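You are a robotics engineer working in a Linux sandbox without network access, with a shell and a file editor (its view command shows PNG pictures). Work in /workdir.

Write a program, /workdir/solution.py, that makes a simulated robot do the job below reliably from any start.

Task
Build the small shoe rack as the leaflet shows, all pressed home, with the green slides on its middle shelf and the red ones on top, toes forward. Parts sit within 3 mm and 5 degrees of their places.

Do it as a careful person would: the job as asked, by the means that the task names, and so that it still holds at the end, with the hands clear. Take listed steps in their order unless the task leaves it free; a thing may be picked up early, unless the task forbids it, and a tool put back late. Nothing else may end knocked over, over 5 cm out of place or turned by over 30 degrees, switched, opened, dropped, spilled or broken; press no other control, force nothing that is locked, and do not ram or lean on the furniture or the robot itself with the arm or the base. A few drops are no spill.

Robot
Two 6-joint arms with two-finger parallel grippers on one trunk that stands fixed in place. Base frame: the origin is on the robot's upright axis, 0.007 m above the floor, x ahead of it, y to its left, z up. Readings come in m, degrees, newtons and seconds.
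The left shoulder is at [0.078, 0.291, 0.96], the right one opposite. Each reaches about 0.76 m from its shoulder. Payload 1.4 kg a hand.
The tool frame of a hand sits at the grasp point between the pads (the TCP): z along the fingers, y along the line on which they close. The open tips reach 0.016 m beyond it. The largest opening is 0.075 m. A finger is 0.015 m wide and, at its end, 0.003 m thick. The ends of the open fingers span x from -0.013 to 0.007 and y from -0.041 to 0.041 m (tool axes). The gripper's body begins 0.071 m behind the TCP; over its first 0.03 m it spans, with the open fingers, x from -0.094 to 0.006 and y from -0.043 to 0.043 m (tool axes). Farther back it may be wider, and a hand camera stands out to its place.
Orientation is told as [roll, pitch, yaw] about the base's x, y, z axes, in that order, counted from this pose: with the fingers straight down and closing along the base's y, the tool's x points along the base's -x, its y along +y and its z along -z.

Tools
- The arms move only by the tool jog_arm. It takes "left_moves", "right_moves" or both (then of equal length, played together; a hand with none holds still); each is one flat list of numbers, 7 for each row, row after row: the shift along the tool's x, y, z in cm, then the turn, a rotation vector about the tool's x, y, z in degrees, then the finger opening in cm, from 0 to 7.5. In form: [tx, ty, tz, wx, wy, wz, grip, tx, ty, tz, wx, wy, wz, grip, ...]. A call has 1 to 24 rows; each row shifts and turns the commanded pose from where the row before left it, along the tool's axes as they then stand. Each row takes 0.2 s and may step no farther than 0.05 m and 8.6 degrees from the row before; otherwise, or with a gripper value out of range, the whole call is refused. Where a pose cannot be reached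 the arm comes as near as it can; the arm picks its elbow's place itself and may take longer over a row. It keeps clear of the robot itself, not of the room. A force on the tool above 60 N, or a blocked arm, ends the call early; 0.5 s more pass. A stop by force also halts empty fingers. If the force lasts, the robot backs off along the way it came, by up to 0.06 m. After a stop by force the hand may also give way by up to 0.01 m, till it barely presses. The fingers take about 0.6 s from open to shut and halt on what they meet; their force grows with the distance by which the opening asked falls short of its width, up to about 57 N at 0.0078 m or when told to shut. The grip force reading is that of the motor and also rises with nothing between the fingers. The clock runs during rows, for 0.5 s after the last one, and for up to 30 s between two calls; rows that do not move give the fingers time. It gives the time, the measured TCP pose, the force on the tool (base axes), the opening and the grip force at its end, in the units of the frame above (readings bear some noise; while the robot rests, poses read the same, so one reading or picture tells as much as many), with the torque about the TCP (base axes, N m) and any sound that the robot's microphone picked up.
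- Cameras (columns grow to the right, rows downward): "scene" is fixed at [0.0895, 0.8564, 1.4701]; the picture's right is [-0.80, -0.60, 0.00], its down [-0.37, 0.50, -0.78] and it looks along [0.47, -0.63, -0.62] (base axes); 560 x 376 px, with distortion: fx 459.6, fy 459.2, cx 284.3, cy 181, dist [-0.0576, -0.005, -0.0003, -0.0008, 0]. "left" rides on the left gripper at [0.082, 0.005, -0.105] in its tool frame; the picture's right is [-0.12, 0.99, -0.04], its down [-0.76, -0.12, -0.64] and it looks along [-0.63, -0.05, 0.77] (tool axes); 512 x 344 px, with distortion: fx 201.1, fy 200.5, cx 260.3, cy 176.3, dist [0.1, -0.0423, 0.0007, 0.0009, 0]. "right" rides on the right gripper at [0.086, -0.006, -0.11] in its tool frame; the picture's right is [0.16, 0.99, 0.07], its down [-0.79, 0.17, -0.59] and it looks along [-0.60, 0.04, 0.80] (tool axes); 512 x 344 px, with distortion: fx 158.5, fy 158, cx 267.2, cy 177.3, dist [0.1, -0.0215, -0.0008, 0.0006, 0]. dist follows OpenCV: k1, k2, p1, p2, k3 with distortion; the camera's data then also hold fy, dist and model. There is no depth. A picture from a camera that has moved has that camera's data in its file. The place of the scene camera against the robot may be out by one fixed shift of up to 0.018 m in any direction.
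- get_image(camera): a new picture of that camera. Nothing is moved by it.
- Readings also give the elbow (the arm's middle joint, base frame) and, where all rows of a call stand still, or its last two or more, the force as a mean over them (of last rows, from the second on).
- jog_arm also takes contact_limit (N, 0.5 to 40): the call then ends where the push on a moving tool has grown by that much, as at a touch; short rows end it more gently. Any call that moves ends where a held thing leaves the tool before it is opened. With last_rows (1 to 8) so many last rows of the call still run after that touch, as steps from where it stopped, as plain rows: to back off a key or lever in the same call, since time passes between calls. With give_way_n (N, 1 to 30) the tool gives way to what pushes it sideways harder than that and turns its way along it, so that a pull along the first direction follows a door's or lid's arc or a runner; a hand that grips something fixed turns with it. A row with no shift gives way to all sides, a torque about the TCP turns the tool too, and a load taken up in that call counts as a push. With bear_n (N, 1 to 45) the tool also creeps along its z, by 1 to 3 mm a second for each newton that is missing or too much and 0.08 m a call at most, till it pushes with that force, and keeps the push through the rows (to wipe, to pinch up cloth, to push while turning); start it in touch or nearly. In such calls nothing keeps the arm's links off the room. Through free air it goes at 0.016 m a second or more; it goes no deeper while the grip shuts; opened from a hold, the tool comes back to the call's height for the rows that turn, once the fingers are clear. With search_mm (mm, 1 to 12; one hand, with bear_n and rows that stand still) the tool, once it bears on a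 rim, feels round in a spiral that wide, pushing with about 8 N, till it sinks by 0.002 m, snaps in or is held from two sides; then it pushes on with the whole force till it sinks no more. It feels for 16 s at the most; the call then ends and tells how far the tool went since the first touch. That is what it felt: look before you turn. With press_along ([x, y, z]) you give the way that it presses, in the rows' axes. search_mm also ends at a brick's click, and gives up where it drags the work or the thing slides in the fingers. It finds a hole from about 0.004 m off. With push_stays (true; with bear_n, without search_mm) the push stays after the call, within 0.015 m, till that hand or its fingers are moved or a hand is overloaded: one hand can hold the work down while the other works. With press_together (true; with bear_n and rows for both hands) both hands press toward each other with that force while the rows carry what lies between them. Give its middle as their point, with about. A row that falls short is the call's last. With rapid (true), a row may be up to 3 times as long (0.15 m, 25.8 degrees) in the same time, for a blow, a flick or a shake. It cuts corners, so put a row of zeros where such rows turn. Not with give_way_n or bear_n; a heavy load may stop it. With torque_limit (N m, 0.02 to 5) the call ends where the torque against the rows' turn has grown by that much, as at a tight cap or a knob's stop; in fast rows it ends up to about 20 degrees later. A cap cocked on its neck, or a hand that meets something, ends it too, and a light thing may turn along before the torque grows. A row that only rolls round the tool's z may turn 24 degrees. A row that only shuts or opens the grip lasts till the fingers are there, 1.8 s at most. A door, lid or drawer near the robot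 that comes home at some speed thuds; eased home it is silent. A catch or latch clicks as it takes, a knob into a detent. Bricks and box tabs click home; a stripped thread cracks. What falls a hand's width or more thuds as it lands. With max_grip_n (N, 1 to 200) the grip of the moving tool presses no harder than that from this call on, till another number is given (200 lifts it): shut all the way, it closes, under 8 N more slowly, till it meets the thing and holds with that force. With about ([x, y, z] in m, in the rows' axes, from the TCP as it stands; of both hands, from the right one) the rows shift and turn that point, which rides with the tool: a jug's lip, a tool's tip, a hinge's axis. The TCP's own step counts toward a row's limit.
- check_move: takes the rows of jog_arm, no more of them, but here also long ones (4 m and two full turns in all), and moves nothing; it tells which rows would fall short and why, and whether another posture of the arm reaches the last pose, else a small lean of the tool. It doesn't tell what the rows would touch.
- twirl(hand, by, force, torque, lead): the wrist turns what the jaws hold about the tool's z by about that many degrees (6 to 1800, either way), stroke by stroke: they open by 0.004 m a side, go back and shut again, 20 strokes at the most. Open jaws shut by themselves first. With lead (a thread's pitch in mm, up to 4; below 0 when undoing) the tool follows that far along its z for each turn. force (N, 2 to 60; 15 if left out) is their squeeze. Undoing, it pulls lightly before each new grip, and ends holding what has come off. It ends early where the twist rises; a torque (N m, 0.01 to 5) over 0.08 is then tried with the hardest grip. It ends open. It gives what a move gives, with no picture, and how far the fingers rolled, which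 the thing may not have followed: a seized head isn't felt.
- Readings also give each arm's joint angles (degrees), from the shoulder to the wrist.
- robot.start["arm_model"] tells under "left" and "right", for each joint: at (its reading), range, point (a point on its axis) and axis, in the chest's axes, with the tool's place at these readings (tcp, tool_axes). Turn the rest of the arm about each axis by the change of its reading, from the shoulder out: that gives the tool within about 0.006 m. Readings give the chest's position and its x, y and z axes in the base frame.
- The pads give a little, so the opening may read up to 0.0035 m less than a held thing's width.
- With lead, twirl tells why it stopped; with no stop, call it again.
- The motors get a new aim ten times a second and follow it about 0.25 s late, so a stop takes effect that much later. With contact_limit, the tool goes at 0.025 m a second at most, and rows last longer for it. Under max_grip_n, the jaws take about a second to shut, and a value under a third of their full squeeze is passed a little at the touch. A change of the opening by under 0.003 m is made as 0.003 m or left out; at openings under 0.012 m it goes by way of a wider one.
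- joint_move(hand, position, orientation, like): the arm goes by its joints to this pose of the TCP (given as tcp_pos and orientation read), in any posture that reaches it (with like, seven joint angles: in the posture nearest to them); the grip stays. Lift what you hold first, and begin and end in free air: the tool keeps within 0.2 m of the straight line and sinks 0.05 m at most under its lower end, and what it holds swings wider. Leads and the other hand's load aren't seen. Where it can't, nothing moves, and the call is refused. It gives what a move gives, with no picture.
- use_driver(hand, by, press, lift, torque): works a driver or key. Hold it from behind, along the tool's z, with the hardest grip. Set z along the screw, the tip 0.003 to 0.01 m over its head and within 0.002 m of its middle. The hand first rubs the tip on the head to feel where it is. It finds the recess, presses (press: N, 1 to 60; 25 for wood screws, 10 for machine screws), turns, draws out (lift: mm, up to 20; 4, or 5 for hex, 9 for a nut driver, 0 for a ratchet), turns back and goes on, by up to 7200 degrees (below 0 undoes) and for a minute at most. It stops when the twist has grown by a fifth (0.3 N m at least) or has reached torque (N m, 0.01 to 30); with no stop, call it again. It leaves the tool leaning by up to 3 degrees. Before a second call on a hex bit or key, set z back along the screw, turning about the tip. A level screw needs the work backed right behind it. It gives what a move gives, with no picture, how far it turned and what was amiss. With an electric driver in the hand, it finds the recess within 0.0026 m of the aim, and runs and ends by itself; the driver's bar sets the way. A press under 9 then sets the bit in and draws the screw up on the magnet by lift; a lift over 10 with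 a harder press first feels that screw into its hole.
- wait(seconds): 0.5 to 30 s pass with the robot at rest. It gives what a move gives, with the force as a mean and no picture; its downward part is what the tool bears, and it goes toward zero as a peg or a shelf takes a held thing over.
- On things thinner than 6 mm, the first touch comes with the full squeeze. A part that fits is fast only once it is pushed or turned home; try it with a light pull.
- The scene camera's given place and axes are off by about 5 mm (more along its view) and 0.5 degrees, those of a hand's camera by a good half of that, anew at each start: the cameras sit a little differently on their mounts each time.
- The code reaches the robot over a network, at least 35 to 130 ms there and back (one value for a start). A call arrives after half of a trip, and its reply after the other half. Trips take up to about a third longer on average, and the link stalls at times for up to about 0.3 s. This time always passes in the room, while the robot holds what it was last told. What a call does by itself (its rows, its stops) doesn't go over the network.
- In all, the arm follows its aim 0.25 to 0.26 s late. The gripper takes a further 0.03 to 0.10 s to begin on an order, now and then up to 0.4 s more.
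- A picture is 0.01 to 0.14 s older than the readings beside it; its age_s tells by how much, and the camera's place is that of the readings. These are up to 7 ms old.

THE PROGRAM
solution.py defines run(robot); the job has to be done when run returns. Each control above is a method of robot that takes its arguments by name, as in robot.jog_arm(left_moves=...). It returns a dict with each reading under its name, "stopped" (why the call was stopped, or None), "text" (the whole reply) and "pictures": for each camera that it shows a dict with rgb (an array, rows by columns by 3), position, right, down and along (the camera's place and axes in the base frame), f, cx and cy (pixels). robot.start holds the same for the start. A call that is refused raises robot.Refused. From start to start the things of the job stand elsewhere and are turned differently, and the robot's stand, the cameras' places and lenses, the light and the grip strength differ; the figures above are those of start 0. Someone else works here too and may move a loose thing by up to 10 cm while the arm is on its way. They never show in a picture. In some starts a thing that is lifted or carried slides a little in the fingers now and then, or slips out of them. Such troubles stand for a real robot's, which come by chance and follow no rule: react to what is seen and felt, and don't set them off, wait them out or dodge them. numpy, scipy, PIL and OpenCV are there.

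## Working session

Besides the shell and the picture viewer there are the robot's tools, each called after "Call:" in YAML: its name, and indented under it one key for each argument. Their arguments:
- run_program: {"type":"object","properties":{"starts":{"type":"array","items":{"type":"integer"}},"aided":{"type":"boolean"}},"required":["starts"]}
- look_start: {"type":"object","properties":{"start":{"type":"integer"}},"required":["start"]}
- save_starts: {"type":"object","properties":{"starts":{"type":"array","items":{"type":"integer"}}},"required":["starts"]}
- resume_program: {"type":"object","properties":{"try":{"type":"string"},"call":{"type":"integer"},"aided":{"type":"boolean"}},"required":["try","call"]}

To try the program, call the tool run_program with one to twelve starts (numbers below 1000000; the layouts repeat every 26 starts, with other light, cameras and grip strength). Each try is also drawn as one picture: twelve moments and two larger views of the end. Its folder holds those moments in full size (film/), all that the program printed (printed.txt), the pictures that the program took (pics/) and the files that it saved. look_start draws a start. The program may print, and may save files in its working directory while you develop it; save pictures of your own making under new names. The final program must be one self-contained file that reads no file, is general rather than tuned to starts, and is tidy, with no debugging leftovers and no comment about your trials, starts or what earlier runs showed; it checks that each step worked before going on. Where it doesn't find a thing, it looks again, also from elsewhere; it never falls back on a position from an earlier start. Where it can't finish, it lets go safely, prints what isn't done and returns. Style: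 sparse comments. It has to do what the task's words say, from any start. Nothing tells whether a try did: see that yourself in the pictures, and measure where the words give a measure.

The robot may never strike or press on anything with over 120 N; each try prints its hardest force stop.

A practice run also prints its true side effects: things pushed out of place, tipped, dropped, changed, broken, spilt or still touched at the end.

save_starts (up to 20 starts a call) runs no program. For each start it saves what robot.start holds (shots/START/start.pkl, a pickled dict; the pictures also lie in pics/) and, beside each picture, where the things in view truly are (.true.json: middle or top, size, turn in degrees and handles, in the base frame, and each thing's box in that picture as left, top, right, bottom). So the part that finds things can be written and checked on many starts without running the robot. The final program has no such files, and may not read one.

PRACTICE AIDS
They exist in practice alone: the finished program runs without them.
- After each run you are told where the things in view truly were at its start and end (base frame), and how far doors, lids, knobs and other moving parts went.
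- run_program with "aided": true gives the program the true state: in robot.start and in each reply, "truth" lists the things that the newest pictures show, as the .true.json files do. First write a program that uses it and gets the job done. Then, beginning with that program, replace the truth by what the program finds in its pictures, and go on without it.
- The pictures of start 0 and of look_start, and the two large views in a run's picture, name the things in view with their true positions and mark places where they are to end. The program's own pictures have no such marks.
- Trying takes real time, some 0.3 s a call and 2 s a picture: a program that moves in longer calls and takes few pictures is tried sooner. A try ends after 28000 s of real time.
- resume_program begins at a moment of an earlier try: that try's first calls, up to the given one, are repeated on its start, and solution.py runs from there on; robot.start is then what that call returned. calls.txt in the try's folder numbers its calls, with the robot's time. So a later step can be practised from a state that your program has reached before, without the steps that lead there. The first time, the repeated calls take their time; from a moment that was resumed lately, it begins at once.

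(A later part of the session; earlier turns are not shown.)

View /workdir/v/d.png

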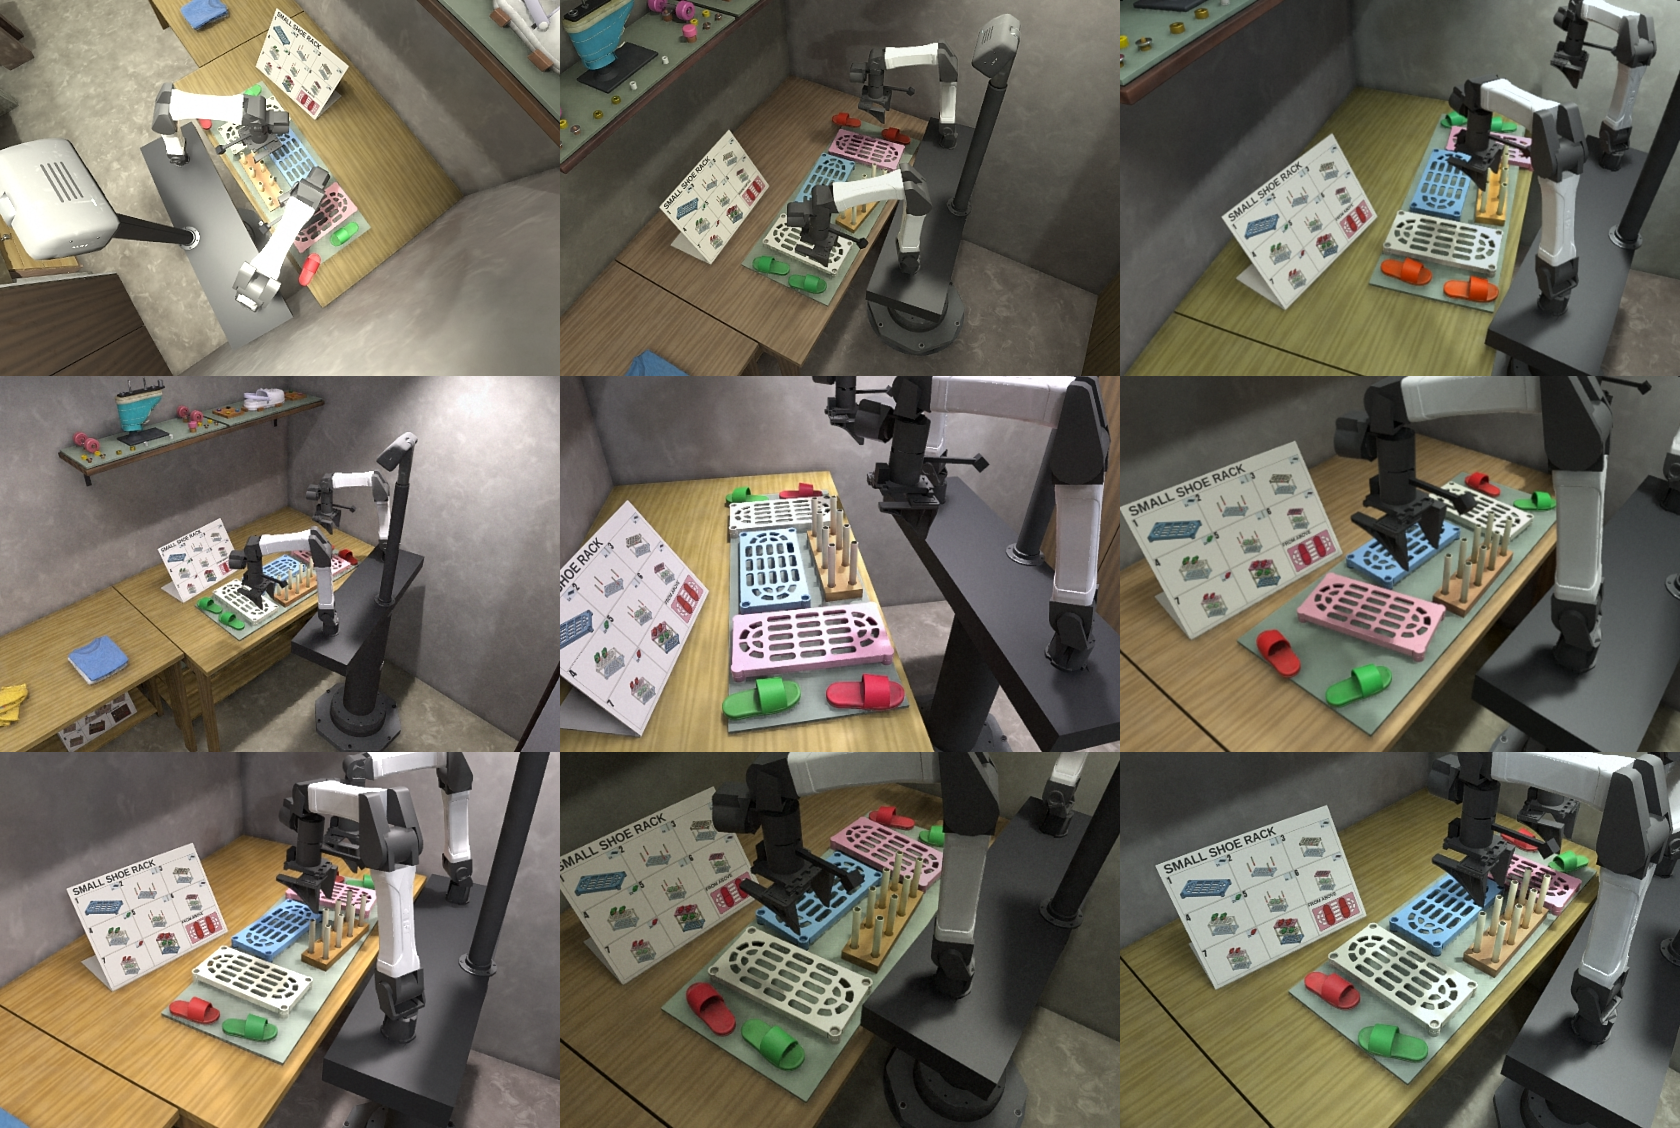

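View /workdir/v/b.png

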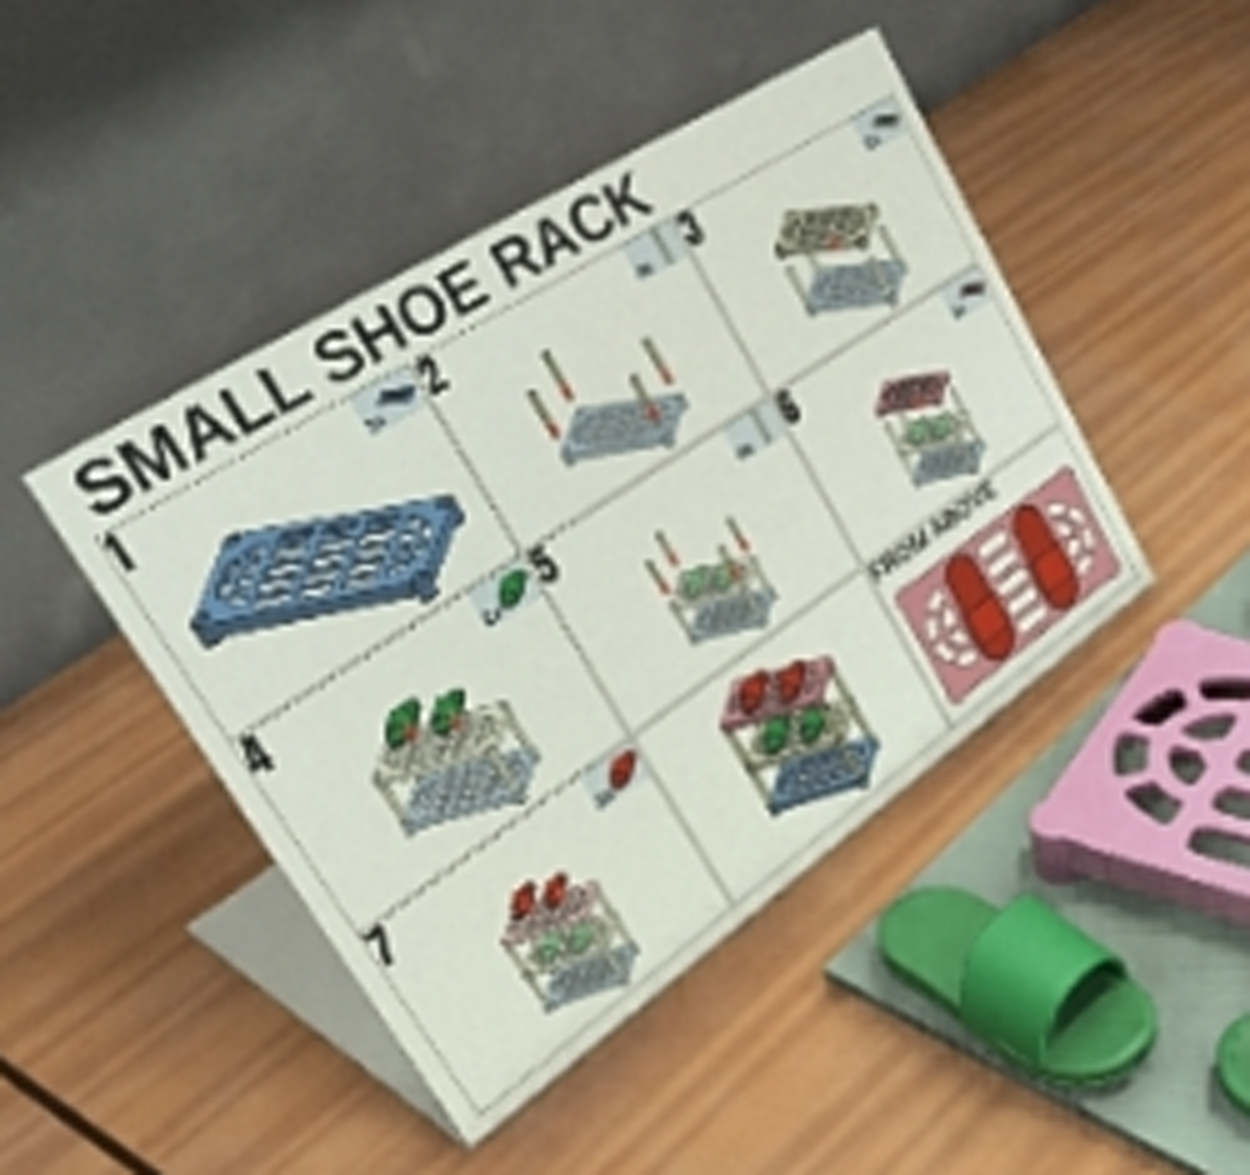

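```bash
cd /workdir; cat > tr.py <<'E'
import json,pickle,numpy as np
def truth(i):
    out=[]
    for c in ('scene','left','right'):
        for t in json.load(open(f'shots/{i}/pics/000_{c}.true.json'))['things']:
            if not any(o['name']==t['name'] and o['centre']==t['centre'] for o in out): out.append(t)
    return out
def start(i): return pickle.load(open(f'shots/{i}/start.pkl','rb'))
E
python3 -c "
from tr import *
names=set()
for i in list(range(28)):
    T=truth(i)
    s=''
    for n in ['blue','cream','pink','block','green','red']:
        for t in T:
            names.add((t['name'],tuple(t['size']),tuple(t.keys())))
            if n in t['name']: s+=' %s(%.2f %.2f %d)'%(n[:2]+n[-1],t['centre'][0],t['centre'][1],t['yaw'])
    print(i,T[0]['foot_top_z'][0],s)
for n in sorted(names): print(n)
"
python3 - <<'E'
from tr import *
import cv2
ims=[]
for i in range(26):
    im=np.full((250,400,3),255,np.uint8)
    def P(x,y): return (int((0.7-y)*285),int((0.87-x)*285))
    for t in truth(i):
        col={'blue':(255,100,0),'cream':(100,150,150),'pink':(200,100,255),'block':(0,150,200),'green':(0,180,0),'red':(0,0,255),'short':(0,0,0)}
        c=[v for k,v in col.items() if k in t['name']]
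        c=c[0] if c else (128,128,128)
        a=np.radians(t['yaw']);u=np.array([np.cos(a),np.sin(a)]);v=np.array([-u[1],u[0]])
        p=np.array(t['centre'][:2])
        pts=[P(*(p+u*sx*t['size'][0]/2+v*sy*t['size'][1]/2)) for sx,sy in((1,1),(1,-1),(-1,-1),(-1,1))]
        cv2.polylines(im,[np.array(pts)],True,c,1,cv2.LINE_AA)
        if 'tube' not in t['name']: cv2.line(im,P(*p),P(*(p+u*.05)),c,2)
    for y in (.3,-.3): cv2.circle(im,P(.06,y),5,(0,0,0),-1)
    cv2.putText(im,str(i),(5,20),0,.6,(0,0,0),2);cv2.rectangle(im,(0,0),(399,249),(0,0,0))
    ims.append(im)
ims+= [ims[0]*0]*2
cv2.imwrite('v/a.png',np.vstack([np.hstack(ims[i*4:i*4+4]) for i in range(7)]))
E
```

```text
0 0.744  ble(0.55 0.08 -88) crm(0.53 -0.17 0) pik(0.47 0.30 -165) blk(0.38 0.05 93) grn(0.40 0.41 28) grn(0.54 0.46 -178) red(0.45 -0.34 9) red(0.61 -0.32 12)
1 0.748  ble(0.57 0.02 -112) crm(0.58 0.27 -9) pik(0.53 -0.22 -18) blk(0.45 0.05 -112) grn(0.52 0.42 8) grn(0.57 -0.36 155) red(0.70 0.39 173) red(0.41 -0.32 16)
2 0.747  ble(0.57 -0.03 -93) crm(0.48 0.22 4) pik(0.45 -0.29 -180) grn(0.40 -0.42 7) grn(0.56 -0.45 -161) red(0.46 0.39 -139) red(0.59 0.37 12)
3 0.744  ble(0.54 0.18 -82) crm(0.38 0.43 7) pik(0.52 -0.08 7) blk(0.38 0.16 92) grn(0.51 0.58 5) grn(0.61 -0.20 1) red(0.44 -0.23 1) red(0.34 0.55 5)
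4 0.757  ble(0.60 0.03 -93) crm(0.53 -0.21 -3) pik(0.59 0.27 -176) blk(0.44 0.03 85) grn(0.50 0.42 20) grn(0.58 -0.37 -26) red(0.44 -0.36 -15) red(0.67 0.41 -171)
5 0.749  ble(0.53 -0.07 -99) crm(0.48 0.20 -13) pik(0.41 -0.30 -15) blk(0.36 -0.03 75) grn(0.44 -0.45 144) grn(0.63 0.29 -22) red(0.29 -0.40 167) red(0.48 0.34 159)
6 0.76  ble(0.43 0.02 80) crm(0.36 0.32 171) pik(0.35 -0.21 173) blk(0.28 0.06 72) grn(0.37 0.45 -17) grn(0.39 -0.33 -7) red(0.52 0.41 174) red(0.22 -0.33 171)
7 0.753  ble(0.55 -0.07 -71) crm(0.47 0.17 -163) pik(0.52 -0.31 -161) blk(0.38 -0.10 96) grn(0.43 -0.48 39) grn(0.54 0.32 20) red(0.38 0.28 171) red(0.73 -0.42 4)
8 0.759  ble(0.49 -0.01 -110) crm(0.39 -0.23 -14) pik(0.47 0.27 166) blk(0.34 0.06 78) grn(0.41 -0.36 169) grn(0.63 0.38 -152) red(0.28 -0.34 143) red(0.44 0.42 172)
9 0.745  ble(0.48 0.02 -105) crm(0.37 -0.22 164) pik(0.50 0.28 165) blk(0.33 0.07 71) grn(0.24 -0.35 133) grn(0.38 -0.37 161) red(0.48 0.42 6) red(0.62 0.38 0)
10 0.759  ble(0.47 0.10 -85) crm(0.40 0.33 -175) pik(0.44 -0.16 -173) blk(0.31 0.08 93) grn(0.50 -0.28 -175) grn(0.45 0.47 -155) red(0.30 -0.33 33) red(0.21 0.48 88)
11 0.751  ble(0.47 0.00 -92) crm(0.43 0.28 175) pik(0.38 -0.23 180) blk(0.30 0.04 76) grn(0.37 0.43 -173) grn(0.51 0.41 6) red(0.29 -0.36 -8) red(0.52 -0.38 3)
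12 0.758  ble(0.51 -0.05 -76) crm(0.39 0.18 14) pik(0.45 -0.31 -163) blk(0.36 -0.09 109) grn(0.63 -0.41 55) grn(0.48 -0.45 34) red(0.43 0.32 -170) red(0.26 0.29 -157)
13 0.759  ble(0.53 -0.01 -103) crm(0.53 0.25 167) pik(0.41 -0.24 164) blk(0.36 0.04 76) grn(0.49 0.39 -4) grn(0.64 0.36 0) red(0.29 -0.34 -26) red(0.46 -0.39 -14)
14 0.756  ble(0.54 -0.18 -91) crm(0.48 -0.44 -1) pik(0.48 0.08 177) blk(0.38 -0.18 90) grn(0.58 -0.58 -20) grn(0.59 0.21 -174) red(0.40 0.24 169) red(0.40 -0.57 170)
15 0.743  ble(0.54 0.14 -91) crm(0.49 -0.11 -2) pik(0.45 0.37 -163) blk(0.35 0.12 95) grn(0.34 0.51 -111) grn(0.39 -0.26 -133) red(0.51 0.56 -10) red(0.56 -0.24 -10)
16 0.759  ble(0.50 -0.03 -99) crm(0.45 0.21 177) pik(0.44 -0.29 -177) blk(0.33 -0.05 82) grn(0.37 0.36 -164) grn(0.38 -0.42 -160) red(0.51 0.37 -170) red(0.51 -0.41 -175)
17 0.747  ble(0.44 0.17 -93) crm(0.34 0.41 -174) pik(0.40 -0.08 176) blk(0.28 0.15 -83) grn(0.31 -0.23 20) grn(0.28 0.54 179) red(0.43 0.55 -13) red(0.48 -0.23 14)
18 0.756  ble(0.49 0.06 -95) crm(0.46 0.32 175) pik(0.39 -0.17 -3) blk(0.32 0.06 86) grn(0.37 0.48 18) grn(0.30 -0.33 58) red(0.56 0.44 -178) red(0.47 -0.36 169)
19 0.742  ble(0.50 -0.13 -105) crm(0.52 0.13 159) pik(0.40 -0.37 -10) blk(0.36 -0.10 80) grn(0.41 -0.53 -120) grn(0.26 -0.49 -34) red(0.50 0.27 175) red(0.66 0.22 -176)
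20 0.76  ble(0.58 -0.17 -88) crm(0.52 -0.41 179) pik(0.53 0.08 1) blk(0.41 -0.15 -92) grn(0.38 0.21 17) grn(0.45 -0.53 -160) red(0.57 0.20 5) red(0.62 -0.56 -147)
21 0.743  ble(0.43 0.14 -74) crm(0.33 0.38 8) pik(0.44 -0.12 -166) blk(0.27 0.10 103) grn(0.19 0.51 -180) grn(0.56 -0.22 17) red(0.39 -0.27 2) red(0.36 0.52 7)
22 0.751  ble(0.46 0.17 -80) crm(0.36 0.43 -163) pik(0.48 -0.07 -167) blk(0.32 0.14 99) grn(0.30 0.55 -158) grn(0.44 -0.22 27) red(0.58 -0.18 -143) red(0.45 0.59 8)
23 0.759  ble(0.54 0.07 -97) crm(0.51 0.32 173) pik(0.45 -0.17 173) blk(0.37 0.08 -90) grn(0.54 -0.30 -10) grn(0.34 -0.29 175) red(0.44 0.47 -175) red(0.63 0.44 154)
24 0.76  ble(0.47 0.12 83) crm(0.42 0.38 -172) pik(0.37 -0.13 173) blk(0.30 0.12 78) grn(0.28 -0.26 6) grn(0.50 0.52 5) red(0.43 -0.27 -169) red(0.35 0.52 41)
25 0.754  ble(0.52 0.11 -106) crm(0.49 -0.15 1) pik(0.49 0.36 176) blk(0.35 0.13 87) grn(0.34 0.52 -180) grn(0.58 0.49 14) red(0.38 -0.29 8) red(0.55 -0.29 167)
26 0.744  ble(0.55 0.08 -88) crm(0.53 -0.17 0) pik(0.47 0.30 -165) blk(0.38 0.05 93) grn(0.40 0.41 28) grn(0.54 0.46 -178) red(0.45 -0.34 9) red(0.61 -0.32 12)
27 0.748  ble(0.57 0.02 -113) crm(0.58 0.27 -9) pik(0.53 -0.22 -18) blk(0.45 0.05 -112) grn(0.52 0.42 8) grn(0.57 -0.36 155) red(0.70 0.39 173) red(0.41 -0.32 16)
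('short tube', (0.015, 0.015, 0.118), ('name', 'centre', 'size', 'yaw', 'tilt', 'foot_top_z', 'box'))
('short tube', (0.015, 0.015, 0.119), ('name', 'centre', 'size', 'yaw', 'tilt', 'foot_top_z', 'box'))
('short tube', (0.015, 0.015, 0.121), ('name', 'centre', 'size', 'yaw', 'tilt', 'foot_top_z'))
('short tube', (0.015, 0.015, 0.121), ('name', 'centre', 'size', 'yaw', 'tilt', 'foot_top_z', 'box'))
('short tube', (0.015, 0.015, 0.122), ('name', 'centre', 'size', 'yaw', 'tilt', 'foot_top_z'))
('short tube', (0.015, 0.015, 0.122), ('name', 'centre', 'size', 'yaw', 'tilt', 'foot_top_z', 'box'))
('short tube', (0.015, 0.015, 0.123), ('name', 'centre', 'size', 'yaw', 'tilt', 'foot_top_z', 'box'))
('short tube', (0.016, 0.016, 0.124), ('name', 'centre', 'size', 'yaw', 'tilt', 'foot_top_z', 'box'))
('short tube', (0.016, 0.016, 0.126), ('name', 'centre', 'size', 'yaw', 'tilt', 'foot_top_z'))
('short tube', (0.016, 0.016, 0.126), ('name', 'centre', 'size', 'yaw', 'tilt', 'foot_top_z', 'box'))
('short tube', (0.016, 0.016, 0.127), ('name', 'centre', 'size', 'yaw', 'tilt', 'foot_top_z'))
('short tube', (0.016, 0.016, 0.127), ('name', 'centre', 'size', 'yaw', 'tilt', 'foot_top_z', 'box'))
('short tube', (0.016, 0.016, 0.128), ('name', 'centre', 'size', 'yaw', 'tilt', 'foot_top_z'))
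('short tube', (0.016, 0.016, 0.128), ('name', 'centre', 'size', 'yaw', 'tilt', 'foot_top_z', 'box'))
('short tube', (0.016, 0.016, 0.129), ('name', 'centre', 'size', 'yaw', 'tilt', 'foot_top_z', 'box'))
('short tube', (0.016, 0.016, 0.13), ('name', 'centre', 'size', 'yaw', 'tilt', 'foot_top_z', 'box'))
('short tube', (0.016, 0.016, 0.131), ('name', 'centre', 'size', 'yaw', 'tilt', 'foot_top_z', 'box'))
('short tube', (0.017, 0.017, 0.131), ('name', 'centre', 'size', 'yaw', 'tilt', 'foot_top_z', 'box'))
('short tube', (0.017, 0.017, 0.132), ('name', 'centre', 'size', 'yaw', 'tilt', 'foot_top_z'))
('short tube', (0.017, 0.017, 0.132), ('name', 'centre', 'size', 'yaw', 'tilt', 'foot_top_z', 'box'))
('short tube', (0.017, 0.017, 0.136), ('name', 'centre', 'size', 'yaw', 'tilt', 'foot_top_z', 'box'))
('short tube', (0.017, 0.017, 0.137), ('name', 'centre', 'size', 'yaw', 'tilt', 'foot_top_z', 'box'))
('small blue shelf', (0.278, 0.139, 0.028), ('name', 'centre', 'size', 'yaw', 'tilt', 'foot_top_z', 'box'))
('small blue shelf', (0.28, 0.14, 0.028), ('name', 'centre', 'size', 'yaw', 'tilt', 'foot_top_z', 'box'))
('small blue shelf', (0.282, 0.141, 0.028), ('name', 'centre', 'size', 'yaw', 'tilt', 'foot_top_z', 'box'))
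('small blue shelf', (0.286, 0.143, 0.029), ('name', 'centre', 'size', 'yaw', 'tilt', 'foot_top_z', 'box'))
('small blue shelf', (0.288, 0.144, 0.029), ('name', 'centre', 'size', 'yaw', 'tilt', 'foot_top_z', 'box'))
('small blue shelf', (0.289, 0.145, 0.029), ('name', 'centre', 'size', 'yaw', 'tilt', 'foot_top_z', 'box'))
('small blue shelf', (0.294, 0.147, 0.029), ('name', 'centre', 'size', 'yaw', 'tilt', 'foot_top_z', 'box'))
('small blue shelf', (0.297, 0.148, 0.03), ('name', 'centre', 'size', 'yaw', 'tilt', 'foot_top_z', 'box'))
('small blue shelf', (0.298, 0.149, 0.03), ('name', 'centre', 'size', 'yaw', 'tilt', 'foot_top_z', 'box'))
('small blue shelf', (0.299, 0.15, 0.03), ('name', 'centre', 'size', 'yaw', 'tilt', 'foot_top_z', 'box'))
('small blue shelf', (0.301, 0.151, 0.03), ('name', 'centre', 'size', 'yaw', 'tilt', 'foot_top_z', 'box'))
('small blue shelf', (0.302, 0.151, 0.03), ('name', 'centre', 'size', 'yaw', 'tilt', 'foot_top_z', 'box'))
('small blue shelf', (0.304, 0.152, 0.03), ('name', 'centre', 'size', 'yaw', 'tilt', 'foot_top_z', 'box'))
('small blue shelf', (0.305, 0.153, 0.031), ('name', 'centre', 'size', 'yaw', 'tilt', 'foot_top_z', 'box'))
('small blue shelf', (0.306, 0.153, 0.031), ('name', 'centre', 'size', 'yaw', 'tilt', 'foot_top_z', 'box'))
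('small blue shelf', (0.308, 0.154, 0.031), ('name', 'centre', 'size', 'yaw', 'tilt', 'foot_top_z', 'box'))
('small blue shelf', (0.31, 0.155, 0.031), ('name', 'centre', 'size', 'yaw', 'tilt', 'foot_top_z', 'box'))
('small blue shelf', (0.311, 0.155, 0.031), ('name', 'centre', 'size', 'yaw', 'tilt', 'foot_top_z', 'box'))
('small blue shelf', (0.311, 0.156, 0.031), ('name', 'centre', 'size', 'yaw', 'tilt', 'foot_top_z', 'box'))
('small blue shelf', (0.321, 0.16, 0.032), ('name', 'centre', 'size', 'yaw', 'tilt', 'foot_top_z', 'box'))
('small blue shelf', (0.322, 0.161, 0.032), ('name', 'centre', 'size', 'yaw', 'tilt', 'foot_top_z', 'box'))
('small blue shelf', (0.323, 0.162, 0.032), ('name', 'centre', 'size', 'yaw', 'tilt', 'foot_top_z', 'box'))
('small cream shelf', (0.278, 0.139, 0.028), ('name', 'centre', 'size', 'yaw', 'tilt', 'foot_top_z', 'box'))
('small cream shelf', (0.28, 0.14, 0.028), ('name', 'centre', 'size', 'yaw', 'tilt', 'foot_top_z', 'box'))
('small cream shelf', (0.282, 0.141, 0.028), ('name', 'centre', 'size', 'yaw', 'tilt', 'foot_top_z', 'box'))
('small cream shelf', (0.286, 0.143, 0.029), ('name', 'centre', 'size', 'yaw', 'tilt', 'foot_top_z', 'box'))
('small cream shelf', (0.288, 0.144, 0.029), ('name', 'centre', 'size', 'yaw', 'tilt', 'foot_top_z', 'box'))
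('small cream shelf', (0.289, 0.145, 0.029), ('name', 'centre', 'size', 'yaw', 'tilt', 'foot_top_z', 'box'))
('small cream shelf', (0.294, 0.147, 0.029), ('name', 'centre', 'size', 'yaw', 'tilt', 'foot_top_z', 'box'))
('small cream shelf', (0.297, 0.148, 0.03), ('name', 'centre', 'size', 'yaw', 'tilt', 'foot_top_z', 'box'))
('small cream shelf', (0.298, 0.149, 0.03), ('name', 'centre', 'size', 'yaw', 'tilt', 'foot_top_z', 'box'))
('small cream shelf', (0.299, 0.15, 0.03), ('name', 'centre', 'size', 'yaw', 'tilt', 'foot_top_z', 'box'))
('small cream shelf', (0.301, 0.151, 0.03), ('name', 'centre', 'size', 'yaw', 'tilt', 'foot_top_z', 'box'))
('small cream shelf', (0.302, 0.151, 0.03), ('name', 'centre', 'size', 'yaw', 'tilt', 'foot_top_z', 'box'))
('small cream shelf', (0.304, 0.152, 0.03), ('name', 'centre', 'size', 'yaw', 'tilt', 'foot_top_z', 'box'))
('small cream shelf', (0.305, 0.153, 0.031), ('name', 'centre', 'size', 'yaw', 'tilt', 'foot_top_z', 'box'))
('small cream shelf', (0.306, 0.153, 0.031), ('name', 'centre', 'size', 'yaw', 'tilt', 'foot_top_z', 'box'))
('small cream shelf', (0.308, 0.154, 0.031), ('name', 'centre', 'size', 'yaw', 'tilt', 'foot_top_z', 'box'))
('small cream shelf', (0.31, 0.155, 0.031), ('name', 'centre', 'size', 'yaw', 'tilt', 'foot_top_z', 'box'))
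('small cream shelf', (0.311, 0.155, 0.031), ('name', 'centre', 'size', 'yaw', 'tilt', 'foot_top_z', 'box'))
('small cream shelf', (0.311, 0.156, 0.031), ('name', 'centre', 'size', 'yaw', 'tilt', 'foot_top_z', 'box'))
('small cream shelf', (0.321, 0.16, 0.032), ('name', 'centre', 'size', 'yaw', 'tilt', 'foot_top_z', 'box'))
('small cream shelf', (0.322, 0.161, 0.032), ('name', 'centre', 'size', 'yaw', 'tilt', 'foot_top_z', 'box'))
('small cream shelf', (0.323, 0.162, 0.032), ('name', 'centre', 'size', 'yaw', 'tilt', 'foot_top_z', 'box'))
('small green slide', (0.125, 0.053, 0.047), ('name', 'centre', 'size', 'yaw', 'tilt', 'foot_top_z', 'box'))
('small green slide', (0.126, 0.053, 0.047), ('name', 'centre', 'size', 'yaw', 'tilt', 'foot_top_z', 'box'))
('small green slide', (0.127, 0.054, 0.047), ('name', 'centre', 'size', 'yaw', 'tilt', 'foot_top_z', 'box'))
('small green slide', (0.129, 0.054, 0.048), ('name', 'centre', 'size', 'yaw', 'tilt', 'foot_top_z', 'box'))
('small green slide', (0.129, 0.055, 0.048), ('name', 'centre', 'size', 'yaw', 'tilt', 'foot_top_z', 'box'))
('small green slide', (0.13, 0.055, 0.048), ('name', 'centre', 'size', 'yaw', 'tilt', 'foot_top_z', 'box'))
('small green slide', (0.13, 0.055, 0.049), ('name', 'centre', 'size', 'yaw', 'tilt', 'foot_top_z', 'box'))
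('small green slide', (0.132, 0.056, 0.049), ('name', 'centre', 'size', 'yaw', 'tilt', 'foot_top_z'))
('small green slide', (0.132, 0.056, 0.049), ('name', 'centre', 'size', 'yaw', 'tilt', 'foot_top_z', 'box'))
('small green slide', (0.133, 0.056, 0.05), ('name', 'centre', 'size', 'yaw', 'tilt', 'foot_top_z', 'box'))
('small green slide', (0.134, 0.057, 0.05), ('name', 'centre', 'size', 'yaw', 'tilt', 'foot_top_z', 'box'))
('small green slide', (0.135, 0.057, 0.05), ('name', 'centre', 'size', 'yaw', 'tilt', 'foot_top_z', 'box'))
('small green slide', (0.135, 0.057, 0.051), ('name', 'centre', 'size', 'yaw', 'tilt', 'foot_top_z', 'box'))
('small green slide', (0.136, 0.057, 0.051), ('name', 'centre', 'size', 'yaw', 'tilt', 'foot_top_z', 'box'))
('small green slide', (0.137, 0.058, 0.051), ('name', 'centre', 'size', 'yaw', 'tilt', 'foot_top_z', 'box'))
('small green slide', (0.138, 0.058, 0.052), ('name', 'centre', 'size', 'yaw', 'tilt', 'foot_top_z', 'box'))
('small green slide', (0.139, 0.059, 0.052), ('name', 'centre', 'size', 'yaw', 'tilt', 'foot_top_z', 'box'))
('small green slide', (0.14, 0.059, 0.052), ('name', 'centre', 'size', 'yaw', 'tilt', 'foot_top_z', 'box'))
('small green slide', (0.144, 0.061, 0.054), ('name', 'centre', 'size', 'yaw', 'tilt', 'foot_top_z', 'box'))
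('small green slide', (0.145, 0.061, 0.054), ('name', 'centre', 'size', 'yaw', 'tilt', 'foot_top_z', 'box'))
('small green slide', (0.145, 0.062, 0.054), ('name', 'centre', 'size', 'yaw', 'tilt', 'foot_top_z', 'box'))
('small pink shelf', (0.278, 0.139, 0.028), ('name', 'centre', 'size', 'yaw', 'tilt', 'foot_top_z', 'box'))
('small pink shelf', (0.28, 0.14, 0.028), ('name', 'centre', 'size', 'yaw', 'tilt', 'foot_top_z', 'box'))
('small pink shelf', (0.282, 0.141, 0.028), ('name', 'centre', 'size', 'yaw', 'tilt', 'foot_top_z', 'box'))
('small pink shelf', (0.286, 0.143, 0.029), ('name', 'centre', 'size', 'yaw', 'tilt', 'foot_top_z', 'box'))
('small pink shelf', (0.288, 0.144, 0.029), ('name', 'centre', 'size', 'yaw', 'tilt', 'foot_top_z', 'box'))
('small pink shelf', (0.289, 0.145, 0.029), ('name', 'centre', 'size', 'yaw', 'tilt', 'foot_top_z', 'box'))
('small pink shelf', (0.294, 0.147, 0.029), ('name', 'centre', 'size', 'yaw', 'tilt', 'foot_top_z', 'box'))
('small pink shelf', (0.297, 0.148, 0.03), ('name', 'centre', 'size', 'yaw', 'tilt', 'foot_top_z', 'box'))
('small pink shelf', (0.298, 0.149, 0.03), ('name', 'centre', 'size', 'yaw', 'tilt', 'foot_top_z', 'box'))
('small pink shelf', (0.299, 0.15, 0.03), ('name', 'centre', 'size', 'yaw', 'tilt', 'foot_top_z', 'box'))
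('small pink shelf', (0.301, 0.151, 0.03), ('name', 'centre', 'size', 'yaw', 'tilt', 'foot_top_z', 'box'))
('small pink shelf', (0.302, 0.151, 0.03), ('name', 'centre', 'size', 'yaw', 'tilt', 'foot_top_z', 'box'))
('small pink shelf', (0.304, 0.152, 0.03), ('name', 'centre', 'size', 'yaw', 'tilt', 'foot_top_z', 'box'))
('small pink shelf', (0.305, 0.153, 0.031), ('name', 'centre', 'size', 'yaw', 'tilt', 'foot_top_z', 'box'))
('small pink shelf', (0.306, 0.153, 0.031), ('name', 'centre', 'size', 'yaw', 'tilt', 'foot_top_z', 'box'))
('small pink shelf', (0.308, 0.154, 0.031), ('name', 'centre', 'size', 'yaw', 'tilt', 'foot_top_z', 'box'))
('small pink shelf', (0.31, 0.155, 0.031), ('name', 'centre', 'size', 'yaw', 'tilt', 'foot_top_z', 'box'))
('small pink shelf', (0.311, 0.155, 0.031), ('name', 'centre', 'size', 'yaw', 'tilt', 'foot_top_z', 'box'))
('small pink shelf', (0.311, 0.156, 0.031), ('name', 'centre', 'size', 'yaw', 'tilt', 'foot_top_z', 'box'))
('small pink shelf', (0.321, 0.16, 0.032), ('name', 'centre', 'size', 'yaw', 'tilt', 'foot_top_z', 'box'))
('small pink shelf', (0.322, 0.161, 0.032), ('name', 'centre', 'size', 'yaw', 'tilt', 'foot_top_z', 'box'))
('small pink shelf', (0.323, 0.162, 0.032), ('name', 'centre', 'size', 'yaw', 'tilt', 'foot_top_z', 'box'))
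('small red slide', (0.125, 0.053, 0.047), ('name', 'centre', 'size', 'yaw', 'tilt', 'foot_top_z', 'box'))
('small red slide', (0.126, 0.053, 0.047), ('name', 'centre', 'size', 'yaw', 'tilt', 'foot_top_z', 'box'))
('small red slide', (0.127, 0.054, 0.047), ('name', 'centre', 'size', 'yaw', 'tilt', 'foot_top_z', 'box'))
('small red slide', (0.129, 0.054, 0.048), ('name', 'centre', 'size', 'yaw', 'tilt', 'foot_top_z', 'box'))
('small red slide', (0.129, 0.055, 0.048), ('name', 'centre', 'size', 'yaw', 'tilt', 'foot_top_z', 'box'))
('small red slide', (0.13, 0.055, 0.048), ('name', 'centre', 'size', 'yaw', 'tilt', 'foot_top_z'))
('small red slide', (0.13, 0.055, 0.048), ('name', 'centre', 'size', 'yaw', 'tilt', 'foot_top_z', 'box'))
('small red slide', (0.13, 0.055, 0.049), ('name', 'centre', 'size', 'yaw', 'tilt', 'foot_top_z', 'box'))
('small red slide', (0.132, 0.056, 0.049), ('name', 'centre', 'size', 'yaw', 'tilt', 'foot_top_z', 'box'))
('small red slide', (0.133, 0.056, 0.05), ('name', 'centre', 'size', 'yaw', 'tilt', 'foot_top_z', 'box'))
('small red slide', (0.134, 0.057, 0.05), ('name', 'centre', 'size', 'yaw', 'tilt', 'foot_top_z', 'box'))
('small red slide', (0.135, 0.057, 0.05), ('name', 'centre', 'size', 'yaw', 'tilt', 'foot_top_z', 'box'))
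('small red slide', (0.135, 0.057, 0.051), ('name', 'centre', 'size', 'yaw', 'tilt', 'foot_top_z', 'box'))
('small red slide', (0.136, 0.057, 0.051), ('name', 'centre', 'size', 'yaw', 'tilt', 'foot_top_z', 'box'))
('small red slide', (0.137, 0.058, 0.051), ('name', 'centre', 'size', 'yaw', 'tilt', 'foot_top_z'))
('small red slide', (0.137, 0.058, 0.051), ('name', 'centre', 'size', 'yaw', 'tilt', 'foot_top_z', 'box'))
('small red slide', (0.138, 0.058, 0.052), ('name', 'centre', 'size', 'yaw', 'tilt', 'foot_top_z', 'box'))
('small red slide', (0.139, 0.059, 0.052), ('name', 'centre', 'size', 'yaw', 'tilt', 'foot_top_z', 'box'))
('small red slide', (0.14, 0.059, 0.052), ('name', 'centre', 'size', 'yaw', 'tilt', 'foot_top_z', 'box'))
('small red slide', (0.144, 0.061, 0.054), ('name', 'centre', 'size', 'yaw', 'tilt', 'foot_top_z', 'box'))
('small red slide', (0.145, 0.061, 0.054), ('name', 'centre', 'size', 'yaw', 'tilt', 'foot_top_z', 'box'))
('small red slide', (0.145, 0.062, 0.054), ('name', 'centre', 'size', 'yaw', 'tilt', 'foot_top_z', 'box'))
('tube block', (0.241, 0.078, 0.024), ('name', 'centre', 'size', 'yaw', 'tilt', 'foot_top_z', 'box'))
('tube block', (0.242, 0.078, 0.024), ('name', 'centre', 'size', 'yaw', 'tilt', 'foot_top_z', 'box'))
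('tube block', (0.244, 0.079, 0.024), ('name', 'centre', 'size', 'yaw', 'tilt', 'foot_top_z', 'box'))
('tube block', (0.248, 0.08, 0.025), ('name', 'centre', 'size', 'yaw', 'tilt', 'foot_top_z', 'box'))
('tube block', (0.25, 0.081, 0.025), ('name', 'centre', 'size', 'yaw', 'tilt', 'foot_top_z', 'box'))
('tube block', (0.251, 0.081, 0.025), ('name', 'centre', 'size', 'yaw', 'tilt', 'foot_top_z', 'box'))
('tube block', (0.255, 0.082, 0.025), ('name', 'centre', 'size', 'yaw', 'tilt', 'foot_top_z', 'box'))
('tube block', (0.257, 0.083, 0.026), ('name', 'centre', 'size', 'yaw', 'tilt', 'foot_top_z', 'box'))
('tube block', (0.258, 0.083, 0.026), ('name', 'centre', 'size', 'yaw', 'tilt', 'foot_top_z', 'box'))
('tube block', (0.259, 0.084, 0.026), ('name', 'centre', 'size', 'yaw', 'tilt', 'foot_top_z', 'box'))
('tube block', (0.261, 0.084, 0.026), ('name', 'centre', 'size', 'yaw', 'tilt', 'foot_top_z', 'box'))
('tube block', (0.262, 0.084, 0.026), ('name', 'centre', 'size', 'yaw', 'tilt', 'foot_top_z', 'box'))
('tube block', (0.262, 0.085, 0.026), ('name', 'centre', 'size', 'yaw', 'tilt', 'foot_top_z', 'box'))
('tube block', (0.263, 0.085, 0.026), ('name', 'centre', 'size', 'yaw', 'tilt', 'foot_top_z', 'box'))
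('tube block', (0.265, 0.086, 0.026), ('name', 'centre', 'size', 'yaw', 'tilt', 'foot_top_z', 'box'))
('tube block', (0.265, 0.086, 0.027), ('name', 'centre', 'size', 'yaw', 'tilt', 'foot_top_z', 'box'))
('tube block', (0.267, 0.086, 0.027), ('name', 'centre', 'size', 'yaw', 'tilt', 'foot_top_z', 'box'))
('tube block', (0.269, 0.087, 0.027), ('name', 'centre', 'size', 'yaw', 'tilt', 'foot_top_z', 'box'))
('tube block', (0.27, 0.087, 0.027), ('name', 'centre', 'size', 'yaw', 'tilt', 'foot_top_z', 'box'))
('tube block', (0.278, 0.09, 0.028), ('name', 'centre', 'size', 'yaw', 'tilt', 'foot_top_z', 'box'))
('tube block', (0.279, 0.09, 0.028), ('name', 'centre', 'size', 'yaw', 'tilt', 'foot_top_z', 'box'))
```

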